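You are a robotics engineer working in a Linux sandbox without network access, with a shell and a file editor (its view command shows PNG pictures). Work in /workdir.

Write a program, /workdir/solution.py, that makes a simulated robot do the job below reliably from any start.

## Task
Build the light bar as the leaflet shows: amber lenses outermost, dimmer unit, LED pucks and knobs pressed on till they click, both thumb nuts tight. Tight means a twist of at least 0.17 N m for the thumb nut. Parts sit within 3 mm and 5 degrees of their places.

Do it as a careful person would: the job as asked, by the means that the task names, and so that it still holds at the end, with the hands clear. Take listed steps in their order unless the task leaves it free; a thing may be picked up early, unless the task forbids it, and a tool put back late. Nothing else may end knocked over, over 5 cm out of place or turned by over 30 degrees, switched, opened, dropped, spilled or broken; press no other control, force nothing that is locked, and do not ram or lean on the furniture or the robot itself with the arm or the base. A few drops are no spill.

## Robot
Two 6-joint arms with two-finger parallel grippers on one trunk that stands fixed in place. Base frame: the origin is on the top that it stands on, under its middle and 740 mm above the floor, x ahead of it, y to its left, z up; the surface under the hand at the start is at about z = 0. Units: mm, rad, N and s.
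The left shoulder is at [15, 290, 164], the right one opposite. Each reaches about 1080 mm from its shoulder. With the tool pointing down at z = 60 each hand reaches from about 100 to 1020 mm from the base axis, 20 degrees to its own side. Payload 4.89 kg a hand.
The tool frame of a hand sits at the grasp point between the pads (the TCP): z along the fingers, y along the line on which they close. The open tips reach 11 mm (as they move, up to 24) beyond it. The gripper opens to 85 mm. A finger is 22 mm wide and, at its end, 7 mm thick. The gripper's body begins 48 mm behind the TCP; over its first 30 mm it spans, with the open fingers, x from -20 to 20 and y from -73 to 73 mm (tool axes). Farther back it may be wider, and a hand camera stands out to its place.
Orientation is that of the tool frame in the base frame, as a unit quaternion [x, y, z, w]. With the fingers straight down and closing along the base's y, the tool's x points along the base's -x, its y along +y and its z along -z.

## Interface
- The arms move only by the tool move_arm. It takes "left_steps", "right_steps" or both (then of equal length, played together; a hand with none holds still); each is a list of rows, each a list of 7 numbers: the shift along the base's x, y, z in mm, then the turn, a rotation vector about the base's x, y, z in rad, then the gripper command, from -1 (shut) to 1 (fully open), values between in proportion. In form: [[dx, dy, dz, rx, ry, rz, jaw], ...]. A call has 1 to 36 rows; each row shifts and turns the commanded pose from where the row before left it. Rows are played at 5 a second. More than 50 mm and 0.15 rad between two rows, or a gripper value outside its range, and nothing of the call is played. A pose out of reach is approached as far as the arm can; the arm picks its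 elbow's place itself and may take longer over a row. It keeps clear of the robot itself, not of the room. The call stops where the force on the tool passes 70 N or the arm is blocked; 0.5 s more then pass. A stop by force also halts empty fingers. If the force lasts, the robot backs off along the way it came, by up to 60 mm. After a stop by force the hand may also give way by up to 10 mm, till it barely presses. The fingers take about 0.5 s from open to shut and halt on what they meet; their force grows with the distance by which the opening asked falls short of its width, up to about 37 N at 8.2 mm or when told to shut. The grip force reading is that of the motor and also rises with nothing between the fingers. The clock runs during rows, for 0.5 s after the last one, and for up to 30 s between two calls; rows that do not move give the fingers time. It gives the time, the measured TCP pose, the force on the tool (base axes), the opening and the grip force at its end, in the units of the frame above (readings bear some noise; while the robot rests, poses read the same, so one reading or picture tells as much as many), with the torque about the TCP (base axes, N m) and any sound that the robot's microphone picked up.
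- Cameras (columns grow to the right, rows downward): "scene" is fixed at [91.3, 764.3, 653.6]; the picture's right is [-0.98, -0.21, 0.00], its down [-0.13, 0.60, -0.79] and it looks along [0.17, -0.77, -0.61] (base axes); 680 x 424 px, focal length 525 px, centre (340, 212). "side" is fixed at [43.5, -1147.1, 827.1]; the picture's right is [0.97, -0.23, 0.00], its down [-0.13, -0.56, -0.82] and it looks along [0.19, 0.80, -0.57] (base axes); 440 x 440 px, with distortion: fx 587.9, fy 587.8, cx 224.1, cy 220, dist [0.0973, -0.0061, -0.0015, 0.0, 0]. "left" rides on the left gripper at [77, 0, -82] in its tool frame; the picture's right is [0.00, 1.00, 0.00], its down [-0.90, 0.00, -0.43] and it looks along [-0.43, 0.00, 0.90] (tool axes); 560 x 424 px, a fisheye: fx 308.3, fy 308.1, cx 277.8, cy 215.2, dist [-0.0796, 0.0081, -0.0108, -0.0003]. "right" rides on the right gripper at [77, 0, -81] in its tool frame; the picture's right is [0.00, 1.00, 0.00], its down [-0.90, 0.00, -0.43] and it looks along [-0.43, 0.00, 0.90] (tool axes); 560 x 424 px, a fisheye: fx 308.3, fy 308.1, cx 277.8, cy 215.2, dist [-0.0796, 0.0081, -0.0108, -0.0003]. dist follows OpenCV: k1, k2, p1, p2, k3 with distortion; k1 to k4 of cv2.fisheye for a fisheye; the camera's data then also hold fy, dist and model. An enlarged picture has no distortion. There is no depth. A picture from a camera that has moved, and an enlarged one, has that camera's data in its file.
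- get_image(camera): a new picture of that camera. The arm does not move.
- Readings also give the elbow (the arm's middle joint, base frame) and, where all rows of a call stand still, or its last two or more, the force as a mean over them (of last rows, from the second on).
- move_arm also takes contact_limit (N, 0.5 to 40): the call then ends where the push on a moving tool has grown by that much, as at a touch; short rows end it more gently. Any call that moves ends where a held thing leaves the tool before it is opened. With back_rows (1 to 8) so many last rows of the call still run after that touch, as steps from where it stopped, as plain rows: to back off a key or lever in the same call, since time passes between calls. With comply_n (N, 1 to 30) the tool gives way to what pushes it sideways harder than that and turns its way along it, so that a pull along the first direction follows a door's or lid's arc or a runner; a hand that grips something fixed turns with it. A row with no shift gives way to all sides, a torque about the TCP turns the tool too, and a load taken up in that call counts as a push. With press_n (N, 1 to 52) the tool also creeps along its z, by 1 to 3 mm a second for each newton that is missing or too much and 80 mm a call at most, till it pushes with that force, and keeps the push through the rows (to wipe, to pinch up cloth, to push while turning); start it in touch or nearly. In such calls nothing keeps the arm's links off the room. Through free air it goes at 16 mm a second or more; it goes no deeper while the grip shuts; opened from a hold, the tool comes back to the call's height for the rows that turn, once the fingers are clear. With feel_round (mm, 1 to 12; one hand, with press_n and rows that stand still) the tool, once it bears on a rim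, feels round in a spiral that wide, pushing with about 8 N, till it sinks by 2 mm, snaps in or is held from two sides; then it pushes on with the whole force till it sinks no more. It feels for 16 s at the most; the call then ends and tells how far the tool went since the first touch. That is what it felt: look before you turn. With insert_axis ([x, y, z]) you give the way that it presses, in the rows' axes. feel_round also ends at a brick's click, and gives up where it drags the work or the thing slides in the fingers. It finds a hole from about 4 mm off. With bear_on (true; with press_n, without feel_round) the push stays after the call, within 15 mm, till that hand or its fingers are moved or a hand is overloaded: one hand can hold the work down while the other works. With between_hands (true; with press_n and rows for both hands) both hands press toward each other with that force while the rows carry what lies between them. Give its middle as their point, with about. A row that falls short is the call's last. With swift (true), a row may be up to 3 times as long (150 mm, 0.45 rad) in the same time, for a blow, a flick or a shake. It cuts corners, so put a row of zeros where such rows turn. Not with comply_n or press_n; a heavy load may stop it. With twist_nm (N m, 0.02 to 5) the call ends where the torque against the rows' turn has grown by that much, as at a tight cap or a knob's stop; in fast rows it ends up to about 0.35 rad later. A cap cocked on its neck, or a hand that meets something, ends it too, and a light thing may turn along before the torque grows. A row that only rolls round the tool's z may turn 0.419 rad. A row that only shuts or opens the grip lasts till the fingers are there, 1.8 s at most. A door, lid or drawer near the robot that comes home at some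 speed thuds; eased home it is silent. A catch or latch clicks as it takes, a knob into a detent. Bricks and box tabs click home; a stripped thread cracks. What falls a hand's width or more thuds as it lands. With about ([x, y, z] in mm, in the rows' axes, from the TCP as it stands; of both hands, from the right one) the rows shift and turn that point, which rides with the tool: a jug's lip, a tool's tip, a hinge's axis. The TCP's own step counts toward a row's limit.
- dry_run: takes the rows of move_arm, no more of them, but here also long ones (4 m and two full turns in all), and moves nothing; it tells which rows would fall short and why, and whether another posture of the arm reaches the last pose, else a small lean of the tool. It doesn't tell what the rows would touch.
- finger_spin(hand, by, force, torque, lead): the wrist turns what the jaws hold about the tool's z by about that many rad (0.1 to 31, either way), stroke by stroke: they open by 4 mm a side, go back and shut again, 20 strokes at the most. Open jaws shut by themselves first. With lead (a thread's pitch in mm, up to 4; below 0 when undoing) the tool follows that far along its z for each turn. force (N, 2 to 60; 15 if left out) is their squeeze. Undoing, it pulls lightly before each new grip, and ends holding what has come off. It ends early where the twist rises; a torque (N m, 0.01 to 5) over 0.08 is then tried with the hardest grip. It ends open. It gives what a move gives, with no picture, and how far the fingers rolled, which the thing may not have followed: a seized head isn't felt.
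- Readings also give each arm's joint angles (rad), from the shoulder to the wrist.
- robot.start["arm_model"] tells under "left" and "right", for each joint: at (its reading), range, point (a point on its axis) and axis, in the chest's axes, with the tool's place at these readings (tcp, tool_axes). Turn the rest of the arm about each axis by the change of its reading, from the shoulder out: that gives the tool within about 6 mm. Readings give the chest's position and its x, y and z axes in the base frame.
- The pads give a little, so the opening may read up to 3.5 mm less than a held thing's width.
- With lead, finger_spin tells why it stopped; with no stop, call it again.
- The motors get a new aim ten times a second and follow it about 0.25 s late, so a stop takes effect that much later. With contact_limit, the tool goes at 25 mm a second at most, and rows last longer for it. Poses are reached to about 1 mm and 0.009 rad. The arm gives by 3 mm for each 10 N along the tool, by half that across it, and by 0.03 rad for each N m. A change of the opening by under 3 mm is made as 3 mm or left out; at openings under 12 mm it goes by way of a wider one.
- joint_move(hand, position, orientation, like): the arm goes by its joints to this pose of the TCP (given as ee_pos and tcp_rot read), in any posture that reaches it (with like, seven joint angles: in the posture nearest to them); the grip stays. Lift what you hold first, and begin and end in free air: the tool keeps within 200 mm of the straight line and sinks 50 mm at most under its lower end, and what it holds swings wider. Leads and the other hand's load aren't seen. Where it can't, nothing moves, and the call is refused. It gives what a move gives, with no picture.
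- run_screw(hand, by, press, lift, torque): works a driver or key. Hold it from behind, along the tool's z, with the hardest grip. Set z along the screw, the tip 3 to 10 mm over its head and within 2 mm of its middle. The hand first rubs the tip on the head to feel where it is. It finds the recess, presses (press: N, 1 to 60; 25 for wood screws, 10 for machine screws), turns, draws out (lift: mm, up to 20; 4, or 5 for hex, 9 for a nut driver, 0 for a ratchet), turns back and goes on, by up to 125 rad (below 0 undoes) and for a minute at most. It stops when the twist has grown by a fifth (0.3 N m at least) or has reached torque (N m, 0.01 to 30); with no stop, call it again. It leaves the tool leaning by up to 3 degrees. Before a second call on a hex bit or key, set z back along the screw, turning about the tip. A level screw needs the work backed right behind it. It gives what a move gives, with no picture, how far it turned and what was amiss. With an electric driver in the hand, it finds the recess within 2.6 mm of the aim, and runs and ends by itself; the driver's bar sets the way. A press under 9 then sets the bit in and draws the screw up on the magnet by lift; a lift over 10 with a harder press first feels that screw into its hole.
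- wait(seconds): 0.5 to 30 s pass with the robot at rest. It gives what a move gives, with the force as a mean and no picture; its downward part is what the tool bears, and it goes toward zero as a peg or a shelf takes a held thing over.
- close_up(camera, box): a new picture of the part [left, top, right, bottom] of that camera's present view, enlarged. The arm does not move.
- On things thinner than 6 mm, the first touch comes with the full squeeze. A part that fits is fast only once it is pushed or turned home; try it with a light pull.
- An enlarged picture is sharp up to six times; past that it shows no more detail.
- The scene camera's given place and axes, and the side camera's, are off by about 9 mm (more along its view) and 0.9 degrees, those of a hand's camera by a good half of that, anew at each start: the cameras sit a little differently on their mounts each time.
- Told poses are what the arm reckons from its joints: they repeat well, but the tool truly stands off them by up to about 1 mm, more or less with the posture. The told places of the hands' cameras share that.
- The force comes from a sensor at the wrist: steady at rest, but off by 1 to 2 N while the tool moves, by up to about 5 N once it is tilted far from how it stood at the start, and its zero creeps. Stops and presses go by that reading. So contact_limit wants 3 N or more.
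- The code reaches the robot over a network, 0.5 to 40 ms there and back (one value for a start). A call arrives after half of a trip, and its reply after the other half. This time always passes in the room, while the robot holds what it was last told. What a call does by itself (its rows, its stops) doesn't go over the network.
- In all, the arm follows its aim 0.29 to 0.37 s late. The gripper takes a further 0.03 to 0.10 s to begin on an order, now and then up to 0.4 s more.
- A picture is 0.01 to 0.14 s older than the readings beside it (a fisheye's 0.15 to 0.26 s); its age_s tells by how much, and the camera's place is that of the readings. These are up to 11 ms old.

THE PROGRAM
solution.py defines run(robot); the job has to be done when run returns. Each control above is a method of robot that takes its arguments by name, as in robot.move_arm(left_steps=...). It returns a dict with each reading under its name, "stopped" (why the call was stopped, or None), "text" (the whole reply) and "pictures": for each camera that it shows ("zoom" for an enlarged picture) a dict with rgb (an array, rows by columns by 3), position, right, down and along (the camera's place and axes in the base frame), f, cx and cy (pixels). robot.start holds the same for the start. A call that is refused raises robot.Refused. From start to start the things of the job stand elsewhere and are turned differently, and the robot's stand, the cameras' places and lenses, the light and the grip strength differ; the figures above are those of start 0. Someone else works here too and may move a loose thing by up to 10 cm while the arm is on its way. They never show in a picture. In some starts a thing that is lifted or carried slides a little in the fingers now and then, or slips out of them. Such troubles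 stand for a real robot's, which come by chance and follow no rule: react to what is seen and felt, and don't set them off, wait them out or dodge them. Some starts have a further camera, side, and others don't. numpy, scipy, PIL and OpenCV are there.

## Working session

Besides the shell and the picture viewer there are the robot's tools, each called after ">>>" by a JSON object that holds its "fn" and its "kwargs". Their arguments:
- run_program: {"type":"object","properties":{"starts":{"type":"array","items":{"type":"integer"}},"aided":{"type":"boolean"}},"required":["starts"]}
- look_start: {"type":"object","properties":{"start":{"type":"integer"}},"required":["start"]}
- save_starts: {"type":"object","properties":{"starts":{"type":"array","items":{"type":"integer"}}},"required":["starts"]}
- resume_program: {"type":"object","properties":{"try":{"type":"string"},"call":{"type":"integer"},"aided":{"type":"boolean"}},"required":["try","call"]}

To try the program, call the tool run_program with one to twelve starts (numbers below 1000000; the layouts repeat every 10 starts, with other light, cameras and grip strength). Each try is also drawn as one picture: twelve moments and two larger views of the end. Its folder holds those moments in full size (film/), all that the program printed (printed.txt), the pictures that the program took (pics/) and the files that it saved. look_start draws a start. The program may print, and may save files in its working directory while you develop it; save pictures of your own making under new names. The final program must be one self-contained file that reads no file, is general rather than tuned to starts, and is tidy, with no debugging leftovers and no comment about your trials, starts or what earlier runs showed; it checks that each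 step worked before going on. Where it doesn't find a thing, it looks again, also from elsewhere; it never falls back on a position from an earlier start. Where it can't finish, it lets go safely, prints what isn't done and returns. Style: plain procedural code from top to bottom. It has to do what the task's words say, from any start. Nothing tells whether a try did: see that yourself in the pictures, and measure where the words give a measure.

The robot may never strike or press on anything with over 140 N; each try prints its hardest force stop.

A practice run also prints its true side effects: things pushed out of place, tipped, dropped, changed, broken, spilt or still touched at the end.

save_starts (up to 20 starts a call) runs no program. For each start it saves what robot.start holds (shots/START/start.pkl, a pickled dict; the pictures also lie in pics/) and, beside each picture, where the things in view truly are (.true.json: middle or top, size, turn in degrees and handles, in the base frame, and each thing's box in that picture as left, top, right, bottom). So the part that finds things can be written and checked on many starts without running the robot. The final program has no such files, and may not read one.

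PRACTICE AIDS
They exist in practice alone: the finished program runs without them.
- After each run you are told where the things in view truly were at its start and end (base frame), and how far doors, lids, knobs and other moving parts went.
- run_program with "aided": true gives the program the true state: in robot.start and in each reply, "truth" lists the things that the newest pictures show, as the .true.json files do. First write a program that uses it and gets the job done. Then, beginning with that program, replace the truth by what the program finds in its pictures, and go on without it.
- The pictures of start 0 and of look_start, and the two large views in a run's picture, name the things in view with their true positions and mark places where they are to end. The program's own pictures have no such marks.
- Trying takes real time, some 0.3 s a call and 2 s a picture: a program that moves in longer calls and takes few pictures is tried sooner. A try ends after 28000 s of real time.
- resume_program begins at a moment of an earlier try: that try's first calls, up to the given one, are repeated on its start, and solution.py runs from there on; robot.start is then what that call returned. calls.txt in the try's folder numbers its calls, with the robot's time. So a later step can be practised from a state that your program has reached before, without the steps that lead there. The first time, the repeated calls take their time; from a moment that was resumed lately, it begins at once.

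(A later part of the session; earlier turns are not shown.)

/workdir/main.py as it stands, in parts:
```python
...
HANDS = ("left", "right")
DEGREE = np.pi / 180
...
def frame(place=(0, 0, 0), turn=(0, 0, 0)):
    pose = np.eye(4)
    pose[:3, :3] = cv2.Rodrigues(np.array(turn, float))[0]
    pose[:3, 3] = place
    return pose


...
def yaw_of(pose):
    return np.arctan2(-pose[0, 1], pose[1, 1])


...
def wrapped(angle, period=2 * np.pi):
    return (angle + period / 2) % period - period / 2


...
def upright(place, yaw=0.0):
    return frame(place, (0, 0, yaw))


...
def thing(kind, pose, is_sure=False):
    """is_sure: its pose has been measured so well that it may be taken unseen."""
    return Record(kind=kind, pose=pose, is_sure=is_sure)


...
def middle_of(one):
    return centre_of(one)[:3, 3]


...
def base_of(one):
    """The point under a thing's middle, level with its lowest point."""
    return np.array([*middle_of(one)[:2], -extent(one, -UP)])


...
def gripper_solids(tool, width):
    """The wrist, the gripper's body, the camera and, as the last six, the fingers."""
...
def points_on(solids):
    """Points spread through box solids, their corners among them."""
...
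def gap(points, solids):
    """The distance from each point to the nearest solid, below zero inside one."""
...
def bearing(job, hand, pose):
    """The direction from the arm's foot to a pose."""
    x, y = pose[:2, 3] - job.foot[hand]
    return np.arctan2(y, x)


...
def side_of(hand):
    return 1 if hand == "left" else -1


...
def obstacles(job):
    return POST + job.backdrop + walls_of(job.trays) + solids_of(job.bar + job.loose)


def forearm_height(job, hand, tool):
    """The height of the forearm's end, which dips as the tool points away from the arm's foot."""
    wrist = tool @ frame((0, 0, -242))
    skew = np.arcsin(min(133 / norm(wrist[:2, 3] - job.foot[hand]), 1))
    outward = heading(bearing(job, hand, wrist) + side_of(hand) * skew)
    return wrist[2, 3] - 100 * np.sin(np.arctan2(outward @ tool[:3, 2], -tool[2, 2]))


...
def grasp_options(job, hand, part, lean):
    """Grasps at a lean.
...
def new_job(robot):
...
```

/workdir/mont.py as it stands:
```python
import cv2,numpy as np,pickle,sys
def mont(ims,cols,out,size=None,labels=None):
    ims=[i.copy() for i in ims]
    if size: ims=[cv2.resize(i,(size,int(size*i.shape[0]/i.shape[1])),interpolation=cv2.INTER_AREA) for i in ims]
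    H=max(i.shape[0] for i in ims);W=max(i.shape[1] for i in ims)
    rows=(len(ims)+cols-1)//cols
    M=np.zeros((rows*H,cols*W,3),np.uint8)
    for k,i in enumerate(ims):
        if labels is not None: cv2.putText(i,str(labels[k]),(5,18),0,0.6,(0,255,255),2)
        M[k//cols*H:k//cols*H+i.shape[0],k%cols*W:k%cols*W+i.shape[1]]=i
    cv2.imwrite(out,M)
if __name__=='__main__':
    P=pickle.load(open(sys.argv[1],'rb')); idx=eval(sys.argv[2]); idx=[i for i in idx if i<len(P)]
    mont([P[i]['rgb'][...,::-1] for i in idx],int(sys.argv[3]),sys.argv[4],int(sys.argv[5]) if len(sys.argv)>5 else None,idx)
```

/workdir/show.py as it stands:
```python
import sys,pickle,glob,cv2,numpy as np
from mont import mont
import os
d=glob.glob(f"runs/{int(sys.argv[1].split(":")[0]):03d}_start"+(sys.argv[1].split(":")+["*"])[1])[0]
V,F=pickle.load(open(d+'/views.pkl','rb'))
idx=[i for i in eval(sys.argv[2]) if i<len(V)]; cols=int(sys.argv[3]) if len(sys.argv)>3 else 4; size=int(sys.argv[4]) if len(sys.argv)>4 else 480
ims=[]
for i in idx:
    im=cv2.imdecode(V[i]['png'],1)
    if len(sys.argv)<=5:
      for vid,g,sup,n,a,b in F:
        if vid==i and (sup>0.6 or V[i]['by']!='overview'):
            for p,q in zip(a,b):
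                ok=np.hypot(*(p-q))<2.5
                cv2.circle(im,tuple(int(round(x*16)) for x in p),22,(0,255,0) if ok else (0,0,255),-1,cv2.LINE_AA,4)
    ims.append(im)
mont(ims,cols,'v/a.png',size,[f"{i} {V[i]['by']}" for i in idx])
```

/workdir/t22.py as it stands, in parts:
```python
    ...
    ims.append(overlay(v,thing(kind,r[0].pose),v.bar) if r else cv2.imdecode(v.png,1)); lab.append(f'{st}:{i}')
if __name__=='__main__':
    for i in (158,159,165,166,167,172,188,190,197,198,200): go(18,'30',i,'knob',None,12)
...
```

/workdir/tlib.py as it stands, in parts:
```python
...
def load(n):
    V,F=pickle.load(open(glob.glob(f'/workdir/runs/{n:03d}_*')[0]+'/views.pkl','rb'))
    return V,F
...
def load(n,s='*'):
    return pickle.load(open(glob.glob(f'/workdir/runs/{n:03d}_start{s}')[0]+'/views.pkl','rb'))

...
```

View /workdir/runs/023_start75/film.png

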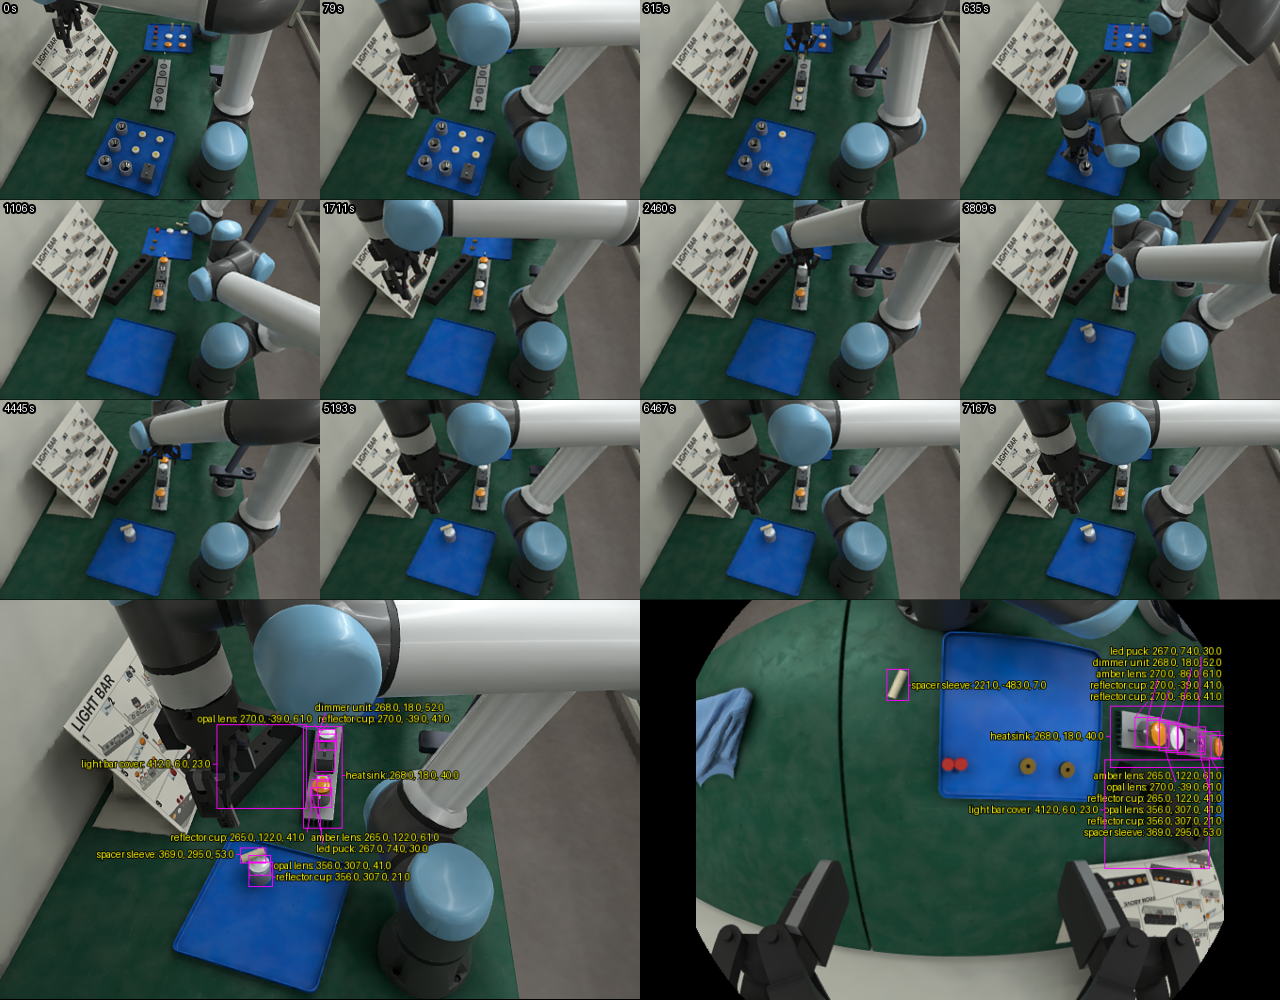

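```bash
cd /workdir && awk '/install  amber lens@-104/{f=1} f' runs/023_start75/log.txt | grep -v "^ *fit v\|ident v" | head -120 | cut -c1-420
```

```text
> install  amber lens@-104.0 #430 real1198
  > pick  amber lens[268.27, -272.3, 4.4, 90.0, 0.0] amber lens@-104.0 #430 real1198
    > plan_grasp  amber lens[268.27, -272.3, 4.4, 90.0, 0.0] amber lens@-104.0 #430 real1198
    < plan_grasp (right,0.79,0.00,0,0,rank0.9) 
    > look_at_part  right amber lens[268.27, -272.3, 4.4, 90.0, 0.0] #434 real1202
    < look_at_part amber lens[268.17, -272.39, 4.43, 90.0, 0.11] 
    err done [ 0.51 -0.32 -0.45] [ 0.   -0.    4.95] F [-0.2, -0.7, -0.5]
  < pick None HELD
  > lower_onto_seat  amber lens@-104.0 #438 real1220
    > hover_by_seat  amber lens@-104.0 #439 real1222
      #441 t788.9 move r 12  [291.2, -173.3, 123.1] F [-0.2, 0.0, -1.1] T [0.01, -0.04, 0.0] w 0.0 heard: thud
      DROP[291,-173,123]
    < hover_by_seat None 
  < lower_onto_seat False 
  > fell_into_seat  amber lens@-104.0 #441 real1224
    > inspect  right amber lens@-104.0 0.78 #445 real1227
      > look_at_bar  right [273.28, -86.39, 58.74] #445 real1227
      < look_at_bar v66 [273.04, 17.56, 0.22, 90.39, 0.0]
    < inspect (None,False) 
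  < fell_into_seat None 
  > survey  #447 real1229
  < survey None ([('cover', [412.5, 6.8, 0.0]), ('space', [261.4, -422.9, 4.4]), ('space', [201.4, -426.2, 4.4]), ('thumb', [342.1, -320.0, 4.4]), ('opal ', [271.2, -348.1, 4.4]), ('thumb', [339.3, -264.2, 4.4]), ('knob', [346.9, -374.0, 4.4]), ('amber', [287.4, -201.3, 0.0]), ('knob', [349.4, -424.1, 4.4]), ('opal ', [197.1, -350.3, 4.4])], [([330.53, 362.67, 6.5, -10.01, 0.0], [126.0, 129.0, 6.0]), ([271.76, -342.4
  > pick  amber lens[287.38, -201.35, 0.0, 90.0, 0.0] amber lens@-104.0 #461 real1256
    > plan_grasp  amber lens[287.38, -201.35, 0.0, 90.0, 0.0] amber lens@-104.0 #461 real1256
    < plan_grasp (right,0.26,0.00,0,0,rank4.4) 
    > look_at_part  right amber lens[287.38, -201.35, 0.0, 90.0, 0.0] #465 real1263
    < look_at_part amber lens[287.14, -203.8, 3.06, 90.06, 10.67] 
    err done [ 0.07 -0.4  -0.41] [-5.95 -0.78  3.04] F [-0.4, -0.3, -0.5]
  < pick None NOTHELD
  > pick  amber lens[287.14, -203.8, 3.06, 90.06, 10.67] amber lens@-104.0 #471 real1295
    > plan_grasp  amber lens[287.14, -203.8, 3.06, 90.06, 10.67] amber lens@-104.0 #471 real1295
    < plan_grasp (right,0.00,0.26,0,0,rank5.4) 
    > look_at_part  right amber lens[287.14, -203.8, 3.06, 90.06, 10.67] #508 real1349
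    < look_at_part amber lens[286.78, -202.65, 3.14, 90.14, 10.98] 
    err done [0.17 0.11 0.63] [ 5.69  1.06 -2.77] F [0.4, -0.1, -1.4]
  < pick None HELD
  > lower_onto_seat  amber lens@-104.0 #512 real1394
  < lower_onto_seat False 
  > set_down  #513 real1399
    > look_at_held  #513 real1399
    < look_at_held True (array([-6.4 ,  0.66, 28.43]), array([27.61,  0.41]))
    #519 t913.3 move r 20 {'contact_limit': 4} [356.9, 56.1, 26.8] F [1.2, 0.1, -1.0] T [0.06, 0.25, 0.09] w 36.9 stopped in row 17 (right hand): contact
    err STOP [0.76 0.48 4.52] [-5.69  2.55 -1.79] F [1.2, 0.1, -1.0]
  < set_down None amber lens[349.96, 59.94, 0.12, 59.76, 0.41]
  > pick  amber lens[349.96, 59.94, 0.12, 59.76, 0.41] amber lens@-104.0 #521 real1415
    > plan_grasp  amber lens[349.96, 59.94, 0.12, 59.76, 0.41] amber lens@-104.0 #521 real1415
    < plan_grasp (left,5.76,0.00,0,0,rank1.6) 
    > look_at_part  left amber lens[349.96, 59.94, 0.12, 59.76, 0.41] #526 real1424
    < look_at_part amber lens[345.61, 56.17, 0.08, 59.76, 0.27] 
    err done [0.05 0.21 0.31] [-1.42  2.45 -2.76] F [0.1, -0.3, 0.7]
  < pick None HELD
  > lower_onto_seat  amber lens@-104.0 #530 real1469
    > hover_by_seat  amber lens@-104.0 #531 real1471
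      > look_at_bar  left [273.74, -86.44, 52.72] #533 real1474
      < look_at_bar v75 [272.78, 18.3, -0.07, 90.28, 0.0]
    < hover_by_seat 4.97 
    > look_at_held  #537 real1478
    < look_at_held True (array([ 0.04,  0.35, 29.94]), array([ 0.26, -0.12]))
    err done [0.17 0.25 0.12] [-0.63  4.31 -2.57] F [0.6, -0.5, 0.5]
    #541 t963.6 move l 16 {'contact_limit': 10} [273.0, -85.7, 82.6] F [0.6, -0.5, 0.7] T [0.11, 0.05, 0.0] w 37.5 stopped in row 16 (left hand): contact
    err STOP [-0.03  0.15  6.22] [-0.63  4.31 -2.57] F [0.6, -0.5, 0.7]
  < lower_onto_seat True 
  > inspect  left amber lens@-104.0 0.60 #543 real1488
    > look_at_bar  left [273.27, -85.61, 59.13] #543 real1488
    < look_at_bar v77 [273.73, 18.35, -0.22, 89.85, 0.0]
  < inspect (amber lens[273.36, -85.4, 52.14, 89.85, 0.19],True) 
< install True 
> install  opal lens@56.0 #545 real1489
  > pick  opal lens[271.18, -348.14, 4.4, 90.0, 0.0] opal lens@56.0 #545 real1489
    > plan_grasp  opal lens[271.18, -348.14, 4.4, 90.0, 0.0] opal lens@56.0 #545 real1489
    < plan_grasp (right,0.52,0.13,0,0,rank1.6) 
    > look_at_part  right opal lens[271.18, -348.14, 4.4, 90.0, 0.0] #562 real1503
    < look_at_part None 
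  < pick None NOTHELD
  > survey  #565 real1531
    > seek  spacer sleeve (v79,v80,v81,v82) #579 real1560
      > sightings  spacer sleeve [81.0, 242.0] #579 real1561
      < sightings () 
      > sightings  spacer sleeve [79.0, -229.0] #603 real1602
      < sightings () 
      > sightings  spacer sleeve [223.22, -482.81] #619 real1628
      < sightings (R,R,R,R) [133 0.98 [201.79, -475.57, 6.32, -23.39, 91.16]] [133 0.98 [241.25, -492.64, 5.45, 156.6, 88.82]]
    < seek True spacer sleeve[201.79, -475.57, 7.87, -23.39, 91.16]
    > seek  spacer sleeve (v79,v80,v81,v82) #642 real1683
      > sightings  spacer sleeve [81.0, 242.0] #642 real1683
      < sightings () 
      > sightings  spacer sleeve [79.0, -229.0] #667 real1716
      < sightings () 
      > sightings  spacer sleeve [180.76, -497.34] #684 real1737
      < sightings (R,R,R,R) [120 0.93 [157.09, -496.99, 6.44, -3.9, 89.98]] [120 0.93 [199.99, -499.91, 6.46, 176.11, 90.02]]
    < seek True spacer sleeve[157.09, -496.99, 7.0, -3.9, 89.98]
  < survey None ([('space', [157.1, -497.0, 7.0]), ('space', [201.8, -475.6, 7.9]), ('cover', [412.3, 5.9, 0.0]), ('opal ', [192.7, -396.9, 4.4]), ('opal ', [270.2, -398.6, 4.4]), ('thumb', [343.9, -231.5, 4.4]), ('thumb', [341.4, -294.9, 4.4]), ('knob', [340.4, -391.4, 4.4]), ('knob', [340.0, -409.5, 4.4])], [([331.35, 365.77, 6.5, -10.07, 0.0], [126.0, 127.0, 6.0]), ([268.59, -296.83, 6.5, -1.3, 0.0], [126.0, 126.0
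  > pick  opal lens[192.74, -396.85, 4.4, 90.0, 0.0] opal lens@56.0 #709 real1784
    > plan_grasp  opal lens[192.74, -396.85, 4.4, 90.0, 0.0] opal lens@56.0 #709 real1784
    < plan_grasp None 
  < pick None NOTHELD
  > survey  #935 real1878
    > seek  spacer sleeve (v95,v96,v97,v98) #948 real1905
      > sightings  spacer sleeve [15.0, -616.0] #948 real1906
        #957 t1219.2 move r 18  [22.2, -630.2, 116.9] F [-0.5, -0.9, -0.8] T [0.12, -0.06, 0.01] w 85.2 right hand out of reach, approached as far as the arm can: row 7 (row 7: the arm would meet the robot's body; short by 2.0 mm and 0.087 rad)
      < sightings () 
      > sightings  spacer sleeve [179.79, -496.48] #971 real1924
      < sightings () 
      > sightings  spacer sleeve [222.27, -482.36] #1012 real1939
      < sightings (R,R,R,R) [133 0.98 [202.07, -475.2, 6.73, -23.37, 91.02]] [133 0.98 [241.53, -492.25, 5.96, 156.62, 88.98]]
    < seek True spacer sleeve[202.07, -475.2, 7.77, -23.37, 91.02]
    > seek  spacer sleeve (v95,v96,v97,v98) #1034 real1970
      > sightings  spacer sleeve [15.0, -616.0] #1034 real1971
        #1044 t1268.5 move r 18  [23.7, -628.7, 115.3] F [0.2, -0.6, -0.9] T [0.07, 0.03, 0.01] w 85.2 right hand out of reach, approached as far as the arm can: row 8 (row 8: the arm would meet the robot's body; short by 1.0 mm and 0.07 rad)
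        #1045 t1269.5 move r 4  [23.4, -628.6, 116.4] F [0.0, -0.7, -0.7] T [0.1, 0.0, 0.02] w 85.2 right hand out of reach, approached as far as the arm can: row 2 (row 2: the arm would meet the robot's body; short by 4.0 mm and 0.0 rad)
        #1046 t1270.5 move r 4  [23.4, -628.6, 116.4] F [-0.3, -0.6, -0.7] T [0.08, -0.03, 0.01] w 85.2 right hand out of reach, approached as far as the arm can: row 2 (row 2: the arm would meet the robot's body; short by 4.0 mm and 0.0 rad)
        #1047 t1271.5 move r 4  [23.4, -628.6, 116.4] F [0.2, -0.7, -0.4] T [0.09, 0.04, 0.01] w 85.2 right hand out of reach, approached as far as the arm can: row 2 (row 2: the arm would meet the robot's body; short by 4.0 mm and 0.0 rad)
      < sightings () 
      > sightings  spacer sleeve [179.79, -496.48] #1060 real1989
      < sightings () 
      > sightings  spacer sleeve [61.0, 118.0] #1101 real2003
      < sightings () 
      > sightings  spacer sleeve [273.8, 46.35] #1110 real2032
      < sightings () 
      > sightings  spacer sleeve [273.66, -9.65] #1119 real2216
```

```bash
cd /workdir && cat t28.py | head -30; grep -n "" runs/023_start74/log.txt | awk '/install  spacer sleeve@141/{f=1} f' | grep -v "fit v\|ident v" | head -40 | cut -c1-600; python3 show.py 23:75 "[71,72,73,78]" 4 400 raw
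```

```text
import time
exec(open('main.py').read())
import pickle,glob
np.set_printoptions(precision=1,suppress=True,linewidth=200)
start=pickle.load(open('shots/3/start.pkl','rb'))
class R:
    def __init__(s): s.start=start
    def dry_run(s,**k): return {'text':''}
for st in range(44,54):
    job=new_job(R())
    V,F=pickle.load(open(f'runs/020_start{st}/views.pkl','rb'))
    job.bar=[thing(*t) for t in V[15]['bar']]; job.loose=[thing(*t) for t in V[15]['loose']]
    l=[l for l in open(f'runs/020_start{st}/log.txt') if l.startswith('< survey')][0]
    tr=eval(l[l.index('(['):])[1]
    job.trays=[(upright(p[:3],p[3]*DEGREE),s) for p,s in tr[:2]]
    t=time.time(); g=plan_sliding(job); c=change_between(job.bar[0].pose,g)
    o=grasp_options(job,'right',job.bar[0],0); b=roomiest(job,'right',o,base_of(job.bar[0]))
    print(st,'room %.0f -> %.0f'%(stud_room(job,job.bar[0].pose),stud_room(job,g)),c[:2],c[5]/DEGREE,'%.1fs'%(time.time()-t),len(o),b and (b.yaw,b.style,b.width,b.rank,b.tool[:3,3]))
706:> install  spacer sleeve@141.0 #1446 real2358
707:  > pick  spacer sleeve[286.96, -434.69, 4.4, 90.0, 0.0] spacer sleeve@141.0 #1446 real2358
708:    > plan_grasp  spacer sleeve[286.96, -434.69, 4.4, 90.0, 0.0] spacer sleeve@141.0 #1446 real2358
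709:    < plan_grasp (right,0.26,0.13,0,0,rank0.2) 
710:    > look_at_part  right spacer sleeve[286.96, -434.69, 4.4, 90.0, 0.0] #1462 real2367
714:    < look_at_part spacer sleeve[285.96, -434.66, 4.42, 90.0, 0.19] 
715:    err done [0.07 0.1  0.25] [-1.39  4.2   1.6 ] F [-0.8, 0.0, 1.1]
716:  < pick None HELD
717:  > lower_onto_seat  spacer sleeve@141.0 #1466 real2400
718:    > hover_by_seat  spacer sleeve@141.0 #1467 real2402
719:      > look_at_bar  right [226.19, 150.4, 24.05] #1469 real2406
721:      < look_at_bar v115 [228.73, 9.53, 0.48, 90.82, 0.0]
723:    < hover_by_seat 1.31 
724:    #1472 t1507.3 move r 7  [227.5, 152.4, 144.8] F [-0.5, 0.8, -0.1] T [-0.08, -0.04, 0.01] w 0.0 heard: thud
725:    DROP[228,152,145]
726:  < lower_onto_seat False 
727:  > fell_into_seat  spacer sleeve@141.0 #1473 real2410
728:    > inspect  left spacer sleeve@141.0 0.78 #1478 real2417
729:      > look_at_bar  left [226.8, 150.62, 45.98] #1478 real2417
731:      < look_at_bar v117 [229.86, 10.17, -0.13, 90.98, 0.0]
733:    < inspect (None,False) 
734:    > inspect  right spacer sleeve@-141.0 0.78 #1485 real2426
735:      > look_at_bar  right [232.28, -130.81, 45.37] #1485 real2426
738:      < look_at_bar None [229.86, 10.17, -0.13, 90.98, 0.0]
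739:      > find_bar  (right) #1487 real2429
740:      < find_bar True 
741:    < inspect (None,False) 
742:  < fell_into_seat None 
743:  > survey  #1490 real2440
744:    > seek  spacer sleeve (v121,v122,v123,v124) #1504 real2481
745:      > sightings  spacer sleeve [6.0, -617.0] #1504 real2482
746:        #1511 t1582.8 move r 18  [17.1, -626.8, 114.9] F [-0.4, -0.6, 0.4] T [0.1, -0.02, -0.01] w 85.2 right hand out of reach, approached as far as the arm can: row 10 (row 10: the arm would meet the robot's body; short by 2.0 mm and 0.087 rad)
747:        #1512 t1583.8 move r 4  [17.1, -626.9, 116.0] F [-0.4, -0.5, 0.7] T [0.1, -0.02, -0.03] w 85.2 right hand out of reach, approached as far as the arm can: row 2 (row 2: the arm would meet the robot's body; short by 4.0 mm and 0.0 rad)
748:        #1513 t1584.9 move r 4  [17.1, -626.9, 115.9] F [-0.4, -0.4, 0.2] T [0.07, -0.04, -0.03] w 85.2 right hand out of reach, approached as far as the arm can: row 2 (row 2: the arm would meet the robot's body; short by 4.0 mm and 0.0 rad)
749:        #1514 t1586.0 move r 4  [17.1, -626.9, 115.9] F [-0.6, -0.7, 0.3] T [0.12, -0.05, -0.03] w 85.2 right hand out of reach, approached as far as the arm can: row 2 (row 2: the arm would meet the robot's body; short by 4.0 mm and 0.0 rad)
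750:      < sightings () 
751:      > sightings  spacer sleeve [226.64, 151.19] #1527 real2500
760:      < sightings (R,R,R,R) [143 0.97 [274.73, 180.0, 6.38, -172.04, 89.77]] [120 0.74 [232.14, 174.05, 6.54, 7.96, 90.21]]
761:    < seek True spacer sleeve[274.73, 180.0, 7.0, -172.04, 89.77]
762:  < survey None ([('space', [274.7, 180.0, 7.0]), ('cover', [355.9, 4.1, 0.0]), ('space', [341.3, -407.9, 4.4]), ('knob', [401.0, -329.8, 4.4]), ('thumb', [374.8, -281.9, 4.4]), ('knob', [423.1, -374.1, 4.4]), ('thumb', [350.1, -231.8, 4.4])], [([275.0, 336.0, 6.5, -0.0, 0.0], [125.0, 128.0, 6.0]), ([320.2, -331.4, 6.5, 26.57, 0.0], [127.0, 128.0, 6.0]), ([628.97, 126.76, 73.71, 0.39, 35.0], [100, 225, 160]), ([745.29, 0.0, 165.0, -0.0, 0.0], [100.0, 900.0, 165.0])])
```

View /workdir/v/a.png

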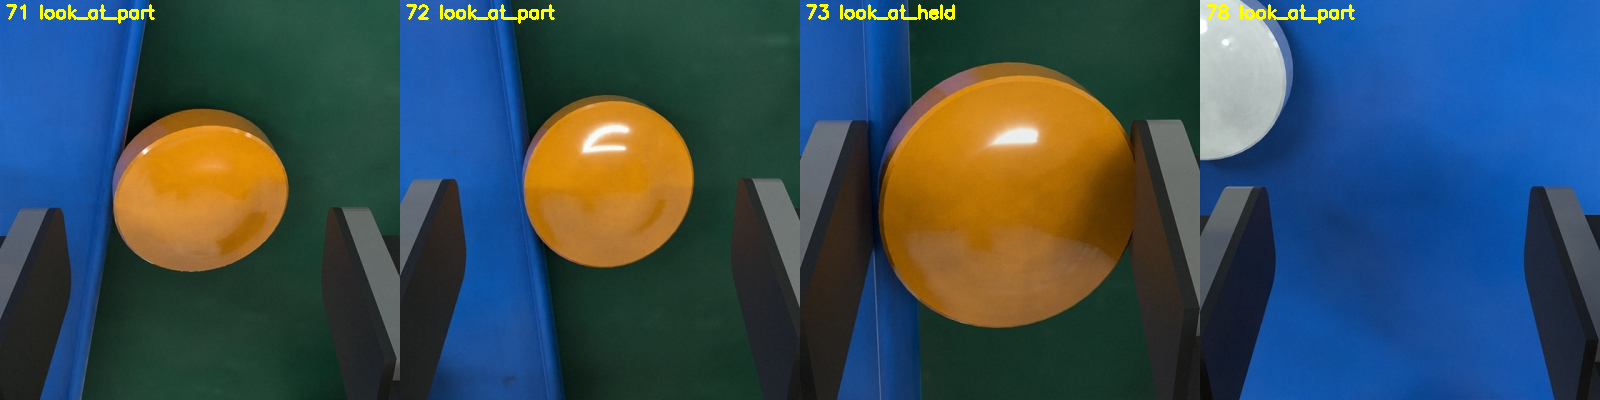

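```bash
cd /workdir && sed -n 763,768p runs/023_start74/log.txt | cut -c1-250; cat > t30.py <<'EOF'
import time,sys
exec(open('main.py').read())
import pickle,glob
np.set_printoptions(precision=1,suppress=True,linewidth=200)
start=pickle.load(open('shots/3/start.pkl','rb'))
class R:
    def __init__(s): s.start=start
    def dry_run(s,**k): return {'text':''}
def mock(run,st,vid):
    job=new_job(R())
    V,F=pickle.load(open(f'runs/{run:03d}_start{st}/views.pkl','rb'))
    job.bar=[thing(*t) for t in V[vid]['bar']]; job.loose=[thing(*t) for t in V[vid]['loose']]
    l=[l for l in open(f'runs/{run:03d}_start{st}/log.txt') if l.startswith('< survey')][0]
    tr=eval(l[l.index('(['):])[1]
    job.trays=[(upright(p[:3],p[3]*DEGREE),s) for p,s in tr[:2]]
    return job
def explain(job,part,hands=HANDS):
  for hand in hands:
    for lean in (0,15,30,45,60,-30):
        os=grasp_options(job,hand,part,lean*DEGREE); point=base_of(part)
        solids=[s for s in obstacles(job) if 1.5<gap(point[None],[s])[0]<300]
        out=[]
        for o in os:
            twist=abs(wrapped(yaw_of(o.tool)-bearing(job,hand,o.tool)+0.25*side_of(hand)))
            room=gap(points_on(gripper_solids(o.tool,o.width)),solids).min()
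            out.append((room,o.yaw,o.style[1:],twist,forearm_height(job,hand,o.tool),o.cost))
        ok=sorted([x for x in out if x[0]>1.5 and x[3]<2.6 and x[4]>128],key=lambda x:x[5]+x[3])
        out.sort(key=lambda x:-x[0])
        f=lambda x:'room%.1f yaw%.0f %s tw%.1f fa%.0f c%.1f'%(x[0],x[1]/DEGREE,x[2],x[3],x[4],x[5])
        print(hand,lean,len(os),len(ok),' | '.join(f(x) for x in (ok or out)[:2]))
if __name__=='__main__':
    job=mock(23,74,129)
    part=thing('spacer sleeve',upright((274.73,180,7),-172.04*DEGREE)@frame(turn=(0,89.77*DEGREE,0)))
    print(middle_of(part)); explain(job,part)
EOF
python3 t30.py
```

```text
  > pick  spacer sleeve[274.73, 180.0, 7.0, -172.04, 89.77] spacer sleeve@141.0 #1535 real2764
    > plan_grasp  spacer sleeve[274.73, 180.0, 7.0, -172.04, 89.77] spacer sleeve@141.0 #1535 real2764
    < plan_grasp None 
  < pick None NOTHELD
  > fell_into_seat  spacer sleeve@141.0 #1536 real2789
    > inspect  left spacer sleeve@141.0 0.78 #1540 real2797
[253.4 177.    7.1]
left 0 24 0 room1.1 yaw278 (0, -6) tw0.3 fa266 c9.9 | room1.1 yaw278 (3, -6) tw0.3 fa269 c11.7
left 15 22 0 room-0.2 yaw98 (0, 6) tw2.8 fa251 c10.2 | room-4.1 yaw278 (0, -6) tw0.3 fa278 c10.2
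left 30 16 0 room-4.1 yaw278 (0, -6) tw0.3 fa276 c10.4 | room-5.6 yaw-172 (0, -6) tw1.9 fa205 c10.4
left 45 18 0 room-1.8 yaw98 (3, 0) tw2.8 fa230 c8.9 | room-4.3 yaw8 (3, 6) tw1.2 fa269 c14.9
left 60 18 0 room-1.8 yaw98 (0, 0) tw2.8 fa216 c7.4 | room-1.8 yaw98 (3, 0) tw2.8 fa219 c9.2
left -30 16 0 room-4.1 yaw98 (0, 6) tw2.9 fa276 c13.4 | room-6.0 yaw8 (3, 6) tw1.3 fa208 c7.3
right 0 24 0 room1.1 yaw278 (0, -6) tw2.9 fa266 c9.9 | room1.1 yaw278 (3, -6) tw2.9 fa269 c11.7
right 15 22 0 room-0.2 yaw98 (0, 6) tw0.2 fa281 c10.2 | room-4.1 yaw278 (0, -6) tw2.9 fa240 c10.2
right 30 16 0 room-4.1 yaw278 (0, -6) tw2.9 fa199 c10.4 | room-5.6 yaw-172 (0, -6) tw1.8 fa212 c10.4
right 45 18 0 room-1.8 yaw98 (3, 0) tw0.2 fa265 c8.9 | room-4.3 yaw8 (3, 6) tw1.3 fa262 c14.9
right 60 18 0 room-1.8 yaw98 (0, 0) tw0.2 fa227 c7.4 | room-1.8 yaw98 (3, 0) tw0.2 fa230 c9.2
right -30 16 0 room-4.1 yaw98 (0, 6) tw0.2 fa199 c13.4 | room-6.0 yaw8 (3, 6) tw1.4 fa215 c7.3
```

```bash
cd /workdir && for s in 70 71 72 73 78; do python3 summ.py 23 x $s | sed -e 's/bar[01]\.[0-9][0-9] //g' -e 's/insp\[[^]]*\]BAD/iB/g' -e 's/insp\[[^]]*\]/iOK/g' -e 's/held\[[^]]*\] //g' -e 's/{#[^}]*}//g' -e 's/RETRY(h=[^)]*)/RETRY/g' | cut -c1-620; done
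```

```text
== runs/023_start70 ['The light bar is built.', 'END calls 1086 dry 344 views 159 real 3278 bar 25']
  dimmer unit@0.0        #50 L30 h=1.1 iOK ~snap 
  LED puck@56.0          #160 L0 DROP[230,-2,122] LED[0.24 -1.4 -0.4] h=-5.3 LOWERFAIL iB iB iB SURVEY SEEK True LED puck[244, 22, 28, 74, 0] L0 p0.5 RETRY h=1.2 iOK ~snap
  LED puck@-56.0         #256 L7 GONE PICKFAIL SURVEY L0 h=1.6 iOK ~snap
  reflector cup@-56.0    #395 L0 DROP[337,44,126] ref[0.30 0.1 -0.7] h=-6.7 LOWERFAIL iB iB SURVEY SEEK True reflector cup[339, 50, 46, 0, 0] L0 p0.7 RETRY h=-0.3 iOK
  reflector cup@-104.0   #491 L7 h=0.1 iOK
  amber lens@-104.0      #562 R0 ref[0.93 0.0 -0.0] DROP[215,-135,94] h=11.6 LOWERFAIL  iOK INSEAT iOK
  opal lens@56.0         #593 R15 DROP[217,-356,126] h=-6.6 LOWERFAIL iB iB SURVEY R22 ref[0.92 -0.2 -0.0] h=-0.2 iOK
  spacer sleeve@141.0    #751 R30 peg[0.95 0.2 0.1] DROP[250,115,132] h=29.4 LOWERFAIL iOK INSEAT iOK
  cover@0.0              #869 R0 DROP[229,-32,83] held[v123 0.81 x-7.9 z16.6 r-11.9]! h=0.3 iOK
  thumb nut@141.0        #892 R0 ~thud DROP[281,98,123] thu[0.20 0.3 -0.4] h=-5.6 LOWERFAIL iB iB SURVEY R0 RETRY peg[0.64 -0.9 -0.6] h=6.1 r18.9 r15.7 r3.5 r0.0 iOK
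  thumb nut@-141.0       #958 L0 peg[0.57 -1.0 0.1] h=5.3 r18.0 r15.7 r4.6 r0.0 iOK
  knob@15.0              #986 R0 ~thud DROP[362,-176,123] kno[0.23 0.2 -0.9] h=-5.6 LOWERFAIL iB iB SURVEY R0 RETRY peg[0.79 -0.6 0.1]  h=7.7 iOK ~snap
== runs/023_start71 ['The light bar is built.', 'END calls 1600 dry 818 views 159 real 3390 bar 25']
  dimmer unit@0.0        #50 L0/6,0 h=1.3 iOK ~snap 
  LED puck@-56.0         #151 L7 DROP[193,57,64] h=-4.9 LOWERFAIL iOK INSEAT iOK ~snap
  reflector cup@-104.0   #307 L0 ~thud DROP[241,14,127] ref[0.26 -0.0 0.8] h=-6.4 LOWERFAIL iB SURVEY L0 RETRY h=-0.0 iOK
  amber lens@104.0       #361 R22 ref[0.85 -0.0 -0.0] p-0.1 RETRY ref[0.89 -0.0 -0.1] held[v64 0.90 x0.4 z0.2 r-5.0]! h=0.8 iOK
  amber lens@-104.0      #465 R0 ref[0.94 -0.0 -0.1] DROP[187,11,97] h=-5.3 LOWERFAIL iOK INSEAT iOK
  opal lens@-56.0        #516 R7 DROP[197,-40,126] opa[0.10 -0.3 -1.5] h=-5.5 LOWERFAIL iOK GONE SURVEY R0/0,-6 seen(t150) PICKFAIL R0/3,6 seen(t150) p1.1 h=-7.1 LOWERFAIL SETDOWN[425, -350, 19, -90, 90] R-30 seen(t90) p0.5 h=-5.8 LOWERFAIL SETDOWN[380, -75, 0, 113, 0] R0 RETRY ref[0.96 -0.0 0.1] h=-0.8 iOK
  spacer sleeve@141.0    #760 R15 spa[0.12 -0.0 -0.1] h=-5.2 LOWERFAIL DROP[223,-204,147] SETDOWN[382, 132, 0, 85, 0] iB iB SURVEY L37 seen(t9) h=-5.7 LOWERFAIL SETDOWN[380, -74, 0, 179, 0] L0 RETRY peg[0.71 0.2 0.1] h=0.0 iOK
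  thumb nut@141.0        #1277 L0  h=-7.2 LOWERFAIL iB iB SURVEY L0 peg[0.55 -0.1 0.7] h=6.0 r17.5 r18.9 r1.4 r0.0 iOK
  knob@15.0              #1434 R0 ~thud DROP[232,114,122] kno[0.16 0.7 -0.9] h=-5.4 LOWERFAIL iB iB SURVEY R0 RETRY peg[0.79 0.2 0.8] h=1.1 iOK ~snap
  knob@-15.0             #1501 L0 seen(t90) PICKFAIL L60 seen(t90) h=-5.3 LOWERFAIL held[v149 0.78 x5.4 z-6.7 r0.0]! SETDOWN[380, 0, 0, -59, 0] R0 GONE PICKFAIL SURVEY R0 peg[0.81 0.4 0.8] h=1.7 iOK ~snap
== runs/023_start72 ['The light bar is built.', 'END calls 1719 dry 526 views 286 real 10275 bar 25']
  LED puck@-56.0         #181 L7 DROP[185,-140,89] h=-5.9 LOWERFAIL iOK INSEAT iOK ~snap
  reflector cup@56.0     #329 L0 DROP[191,-27,127] h=-5.9 LOWERFAIL iB iB iB SURVEY SEEK True reflector cup[193, -56, 53, 81, 83] R45 seen(t84) p0.6 h=-6.3 LOWERFAIL SETDOWN[305, 15, 0, 164, 0] L0 RETRY h=0.2 iOK
  amber lens@-104.0      #627 R0 ref[0.89 0.0 0.1] DROP[182,-186,86] p1.7 RETRY ref[0.89 0.1 0.0] h=-0.2 iOK
  opal lens@56.0         #663 R0 DROP[335,-421,124] h=-6.2 LOWERFAIL iB iB SURVEY R0 ref[0.92 -0.2 0.0] h=0.4 iOK
  spacer sleeve@141.0    #756 R0 ~thud DROP[362,-400,144] spa[0.22 -0.3 -0.6] h=-5.2 LOWERFAIL iB iB SURVEY R7 RETRY peg[0.69 0.2 0.2] h=-0.6 iOK
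  spacer sleeve@-141.0   #833 R0 peg[0.48 -0.0 -0.7] h=0.1 iOK
  cover@0.0              #857 R0 h=2.9 bar0.47NONE FINDBAR iB bar0.41NONE FINDBAR iB SURVEY SEEK True cover[189, -80, 27, 87, 1] R0 p2.2 RETRY h=2.8 bar0.50NONE FINDBAR iB bar0.47NONE FINDBAR iB SURVEY SEEK True cover[190, -80, 27, -93, 1] R0 p2.4 RETRY h=3.0 bar0.48NONE FINDBAR iB bar0.48NONE FINDBAR iB SURVEY SEEK True cover[189, -79, 27, 86, 1] R0 p1.4 RETRY h=3.6 bar0.49NONE FINDBAR iB bar0.42NONE FINDBAR iB SURVEY SEEK True cover[190, -80, 27, -92, 1] R0 p2.0 RETRY h=2.8 bar0.50NONE FINDBAR iB bar0.46NONE FINDBAR iB SURVEY SEEK True cover[188, -81, 27, 86, 0] R0 p2.2  h=-6.9 LOWERFAIL iOK INSEAT iOK
  thumb nut@141.0        #1533 R0 peg[0.60 0.5 -1.0] h=6.1 r18.9 r15.7 r3.5 r0.6 r2.3 r0.0 iOK
  thumb nut@-141.0       #1562 R0 ~thud DROP[361,-277,122] thu[0.17 -0.0 -0.8] h=-6.0 LOWERFAIL iB SURVEY R0 RETRY peg[0.50 0.3 -0.7] h=6.5 r19.2 r15.7 r4.5 r0.1 iOK
  knob@15.0              #1620 R0 ~thud DROP[376,-232,124] kno[0.23 0.3 1.1] h=-5.5 LOWERFAIL iB iB SURVEY R0 RETRY peg[0.74 0.3 -0.1]  h=6.7 iOK ~snap
== runs/023_start73 ['The light bar is built.', 'END calls 965 dry 361 views 127 real 2766 bar 25']
  dimmer unit@0.0        #50 L37 ~thud DROP[263,258,133] dim[0.29 -0.1 -0.7] h=-5.5 LOWERFAIL iB SURVEY L15 RETRY h=0.9 iOK ~snap
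  LED puck@56.0          #229 L7 DROP[258,-17,71] h=-4.6 LOWERFAIL iOK INSEAT iOK ~snap
  reflector cup@104.0    #361 L0 DROP[262,32,113] h=-5.7 LOWERFAIL iOK INSEAT iOK
  reflector cup@-104.0   #445 L0 GONE PICKFAIL SURVEY L0 h=-0.5 iOK
  amber lens@104.0       #489 R7 ref[0.92 0.1 0.0] DROP[262,34,97] h=-6.7 LOWERFAIL iOK INSEAT iOK
  opal lens@-56.0        #613 R30 ref[0.94 -0.0 -0.1] DROP[248,-121,118] h=-6.0 LOWERFAIL iOK INSEAT iOK
  spacer sleeve@-141.0   #750 R7 peg[0.62 0.0 0.1] DROP[237,-210,127] h=51.9 LOWERFAIL iOK INSEAT iOK
  thumb nut@-141.0       #843 R0 ~thud DROP[304,-250,122] thu[0.20 0.4 -1.0] h=-6.0 LOWERFAIL iB SURVEY R0 RETRY peg[0.64 0.1 -0.1] h=5.5 r19.2 r15.7 r5.7 r0.0 iOK
  knob@15.0              #901 R0 peg[0.88 0.1 -0.0] DROP[250,-57,114] h=-6.5 LOWERFAIL iOK INSEAT iOK ~snap
== runs/023_start78 ['The light bar is built.', 'END calls 1218 dry 270 views 209 real 4847 bar 25']
  dimmer unit@0.0        #60 L7/3,0 GONE PICKFAIL SURVEY L7 ~thud DROP[247,11,132] dim[0.39 0.2 0.0] h=-5.4 LOWERFAIL iB SURVEY L0 RETRY h=1.2 iOK ~snap
  LED puck@-104.0        #281 L0 DROP[245,-140,123] LED[0.25 -1.4 -0.4] h=-5.2 LOWERFAIL iB SURVEY R0 RETRY h=1.3 iOK ~snap
  reflector cup@104.0    #343 L0 DROP[191,45,112] h=-6.6 LOWERFAIL iOK INSEAT iOK
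  amber lens@104.0       #439 R0 ~thud DROP[251,13,125] amb[0.20 -0.1 0.7] h=-5.8 LOWERFAIL iB iB SURVEY R7 RETRY ref[0.91 0.0 0.1] h=-0.2 iOK
  opal lens@56.0         #537 R0 DROP[323,-378,124] h=-6.1 LOWERFAIL iB iB SURVEY R0 ref[0.92 0.0 -0.2] h=-0.4 iOK
  opal lens@-56.0        #595 R15 ref[0.90 0.0 -0.2] h=-0.0 iOK
  spacer sleeve@-141.0   #667 R15 ~thud DROP[280,-335,146] spa[0.23 0.5 -1.2] h=-5.8 LOWERFAIL iB SURVEY R7 RETRY peg[0.67 -0.1 -0.2] h=-0.9 iOK
  cover@0.0              #758 R0 h=2.4 iB iB SURVEY SEEK True cover[203, -54, 27, 96, 0] R0 p2.2 RETRY h=3.2 iB R0 p1.5 RETRY h=2.6 iB R0 p2.3 RETRY h=1.6 iB R0 p2.0 RETRY h=-0.2 iOK
  thumb nut@-141.0       #960 R0 ~thud DROP[341,-262,122] thu[0.17 -0.4 -0.5] h=-6.0 LOWERFAIL iB SURVEY R0 RETRY peg[0.57 -0.3 -0.5] h=4.9 r19.0 r15.7 r3.2 r0.0 iOK
  knob@15.0              #1018 R0 ~thud DROP[203,-19,122] kno[0.22 -0.4 -0.1] h=-5.8 LOWERFAIL iB iB SURVEY R7/0,6 GONE PICKFAIL iB iB SURVEY SEEK True knob[234, -45, 3, 0, 22] R7/0,6 GONE RETRY peg[0.88 -0.0 0.0] h=1.3 iOK ~snap
  knob@-15.0             #1186 R0 peg[0.81 -0.1 -0.2]  h=7.8 iOK ~snap
```

```bash
cd /workdir && for r in 20 22 23; do python3 summ.py $r f | grep "==\|cover@" | sed -e 's/\[.The light.*//' | paste - - | sed -e 's/runs.0//' -e 's/cover@0.0 *//' | cut -c1-170; done; awk '/install  cover/{f=1} f' runs/023_start78/log.txt | grep -v "ident v" | head -42 | cut -c1-220
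```

```text
== 20_start44 	  #669 L0 p1.7 bar0.86 held[v82 0.83 x-0.1 z0.3 r0.1] h=-0.3 bar0.80 insp[v83 0.93 -0.5 0.4 0.1]
== 20_start45 	  #648 L0 p2.0 bar0.80 held[v77 0.86 x-0.7 z0.9 r0.1] h=-0.5 bar0.90 insp[v78 0.93 0.0 -0.0 0.1]
== 20_start46 	  #582 R0 p2.0 bar0.74 held[v79 0.82 x-0.1 z0.6 r-0.0] h=0.0 bar0.74 insp[v80 0.90 -0.1 0.2 0.0]
== 20_start47 	  #620 L0 p2.0 bar0.75 held[v77 0.82 x-0.0 z0.1 r0.1] h=1.9 bar0.65 insp[v78 0.90 0.2 -0.2 0.5]
== 20_start48 ['Not done: spacer sleeve, spacer sleeve, cover, thumb nut, thumb nut, knob, knob', 'END calls 1272 dry 609 views 104 real 2449 bar 18']	== runs/020_start49
  #709 L0 p1.4 bar0.83 held[v77 0.87 x-0.2 z0.5 r0.1] h=-0.5 bar0.76 insp[v78 0.89 -0.0 0.4 0.0]	== 20_start50 
  #701 R0 p1.7 bar0.75 held[v82 0.82 x0.2 z0.3 r0.1] h=-0.3 bar0.84 insp[v83 0.84 -0.0 0.1 0.0]	== 20_start51 
  #735 L0 p2.4 bar0.80 held[v77 0.82 x0.0 z0.3 r0.2] h=-0.4 bar0.72 insp[v78 0.92 -0.1 0.0 -0.5]	== 20_start52 
  #683 R0 p1.4 bar0.77 held[v77 0.82 x1.8 z-3.5 r0.3]! h=-0.5 bar0.92 insp[v78 0.90 0.0 0.3 -0.1]	== 20_start53 
  #748 R0 p1.5 bar0.72 held[v81 0.81 x0.0 z0.2 r-0.0] h=-0.3 bar0.87 insp[v82 0.91 -0.1 -0.1 0.1]	
== 22_start54 	  #620 L0 bar0.81 held[v77 0.84 x-0.1 z0.9 r0.1] h=-0.2 bar0.87 insp[v78 0.94 0.0 0.2 -0.3]
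== 22_start55 	  #618 L0 bar0.83 held[v77 0.86 x-0.2 z1.2 r0.0] h=1.0 bar0.89 insp[v78 0.91 -0.0 0.3 0.1]
== 22_start56 	  #553 R0 bar0.73 held[v79 0.82 x-0.4 z0.6 r0.1] h=-0.6 bar0.69 insp[v80 0.89 -0.0 0.2 -0.3]
== 22_start57 	  #804 L0 bar0.70 held[v103 0.85 x-0.1 z0.9 r0.1] h=1.6 bar0.66 insp[v104 0.89 -0.6 0.4 0.1]
== 22_start58 	  #554 R0 bar0.77 held[v83 0.80 x0.1 z0.9 r0.0] h=-1.3 bar0.87 insp[v84 0.86 -0.1 0.3 -0.2]
== 22_start59 	  #735 L0 bar0.78 held[v82 0.83 x0.2 z1.0 r0.0] h=-0.2 bar0.77 insp[v83 0.92 0.0 -0.1 -0.1]
== 22_start60 	  #729 R0 bar0.78 held[v89 0.90 x1.9 z-0.6 r0.2]! h=0.0 bar0.81 insp[v90 0.89 0.2 0.1 0.1]
== 22_start61 	  #716 L0 bar0.85 held[v77 0.84 x-0.2 z0.9 r0.1] h=-0.2 bar0.91 insp[v78 0.93 0.0 -0.0 0.2]
== 22_start62 	  #646 R0 bar0.81 held[v77 0.87 x0.5 z0.8 r0.0] h=-0.5 bar0.71 insp[v78 0.87 -0.1 0.0 -0.1]
== 22_start63 	  #730 R0 bar0.75 held[v81 0.80 x0.3 z0.2 r0.2] h=-0.5 bar0.81 insp[v82 0.80 -0.1 0.1 0.1]
== 22_start68 	  #545 R0 bar0.70 held[v78 0.83 x-0.1 z0.4 r0.2] h=0.0 bar0.81 insp[v79 0.85 0.1 0.3 0.1]
== 23_start70 	  #869 R0 bar0.82 DROP[229,-32,83] held[v123 0.81 x-7.9 z16.6 r-11.9]! h=0.3 bar0.72 insp[v124 0.88 0.3 0.1 0.0]
== 23_start71 	  #1253 L0 bar0.77 held[v115 0.81 x0.1 z0.4 r0.2] h=-1.0 bar0.75 insp[v116 0.89 0.0 0.2 0.0]
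== 23_start72 	  #857 R0 bar0.76 held[v117 0.87 x0.1 z0.6 r0.1] h=2.9 bar0.47NONE FINDBAR insp[v118 0.47 0.1 -2.6 3.0]BAD bar0.41NONE FINDBAR insp[v124 0.41 0.2 -0.8 0.6]
== 23_start73 	  #793 R0 bar0.80 held[v100 0.84 x-0.3 z0.6 r0.1] h=-0.7 bar0.85 insp[v101 0.87 -0.1 -0.1 -0.2]
== 23_start74 ['Not done: spacer sleeve, spacer sleeve, cover, thumb nut, thumb nut, knob, knob', 'END calls 2218 dry 1035 views 297 real 6401 bar 18']	== runs/023_start7
== 23_start76 ['Not done: cover, thumb nut, thumb nut, knob, knob', 'END calls 1853 dry 765 views 289 real 9910 bar 20']	  #568 R0 bar0.81 {#582 stopped in row 4 (right h
== 23_start78 	  #758 R0 bar0.72 held[v124 0.89 x0.6 z0.4 r0.0] h=2.4 bar0.54 insp[v125 0.49 0.1 3.9 1.3]BAD bar0.58 insp[v127 0.90 2.2 0.5 0.5]BAD SURVEY SEEK True cover
> install  cover@0.0 #758 real2012
  > pick  cover[393.11, -31.62, 0.0, 86.7, 0.0] cover@0.0 #758 real2012
    > plan_grasp  cover[393.11, -31.62, 0.0, 86.7, 0.0] cover@0.0 #758 real2012
    < plan_grasp (right,1.51,0.00,0,0,rank0.4) 
    > look_at_part  right cover[393.11, -31.62, 0.0, 86.7, 0.0] #762 real2015
      fit v122 cover 1 sup 1.00/267 [ 1.51 -0.77 -0.55] [-0.06 -0.02  0.04] res 0.10
      fit v122 cover 1 sup 1.00/266 [-0.61  4.99 -0.55] [-0.05 -0.02 -1.87] res 0.11
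    < look_at_part cover[392.04, -32.11, 0.08, 86.74, 0.06] 
    err done [ 0.09 -0.79  0.08] [0.08 2.83 4.57] F [1.6, -0.2, 0.1]
  < pick None HELD
  > lower_onto_seat  cover@0.0 #766 real2049
    > hover_by_seat  cover@0.0 #767 real2051
      > look_at_bar  right [203.22, -57.53, 24.79] #769 real2053
        fit v123 heat sink 20 sup 0.72/714 [-1.16  0.74  0.49] [0.16 0.19 0.05] res 0.38
      < look_at_bar v123 [202.06, -56.79, 0.49, 96.27, 0.0]
    < hover_by_seat 0 
    > look_at_held  #773 real2058
      fit v124 cover 1 sup 0.89/191 [0.6  0.1  0.42] [0.02 0.02 0.07] res 0.28
    < look_at_held True (array([ 0.02,  0.03, 38.15]), array([-0.16,  0.02]))
    err done [-0.21  0.37 -0.55] [ 0.25 -3.3  -3.13] F [1.3, -0.3, -1.2]
    #777 t1449.7 move r 21 {'contact_limit': 10} [202.3, -56.6, 65.1] F [0.8, -1.1, 0.1] T [0.04, 0.15, -0.03] w 56.1 stopped in row 18 (right hand): contact
    err STOP [0.19 0.27 8.45] [1.43 1.01 2.52] F [0.8, -1.1, 0.1]
  < lower_onto_seat True 
  > inspect  right cover@0.0 0.60 #779 real2068
    > look_at_bar  right [202.06, -56.79, 47.49] #779 real2068
      fit v125 heat sink 21 sup 0.54/369 [ 0.71 -2.46  2.97] [-0.18 -0.4   0.09] res 0.39
    < look_at_bar v125 [202.77, -59.26, 2.97, 96.36, 0.0]
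    fit v125 cover 1 sup 0.49/255 [0.14 3.91 1.3 ] [5.4  0.03 0.01] res 0.25
  < inspect (None,False) 
  > fell_into_seat  cover@0.0 #781 real2070
    > inspect  right cover@0.0 0.78 #785 real2073
      > look_at_bar  right [202.77, -59.26, 49.97] #785 real2073
        fit v127 heat sink 21 sup 0.58/343 [-0.19  0.49  2.73] [-0.22 -0.76 -0.04] res 0.44
      < look_at_bar v127 [202.59, -58.77, 2.73, 96.32, 0.0]
      fit v127 cover 1 sup 0.90/231 [2.22 0.46 0.45] [0.36 0.12 0.03] res 0.19
    < inspect (cover[201.89, -56.61, 27.18, 96.35, 0.38],False) 
  < fell_into_seat None 
  > survey  #787 real2076
    > seek  cover (v128,v129,v130,v131) #801 real2116
      > sightings  cover [69.0, 317.0] #801 real2117
      < sightings () 
      > sightings  cover [202.77, -59.26] #824 real2223
```

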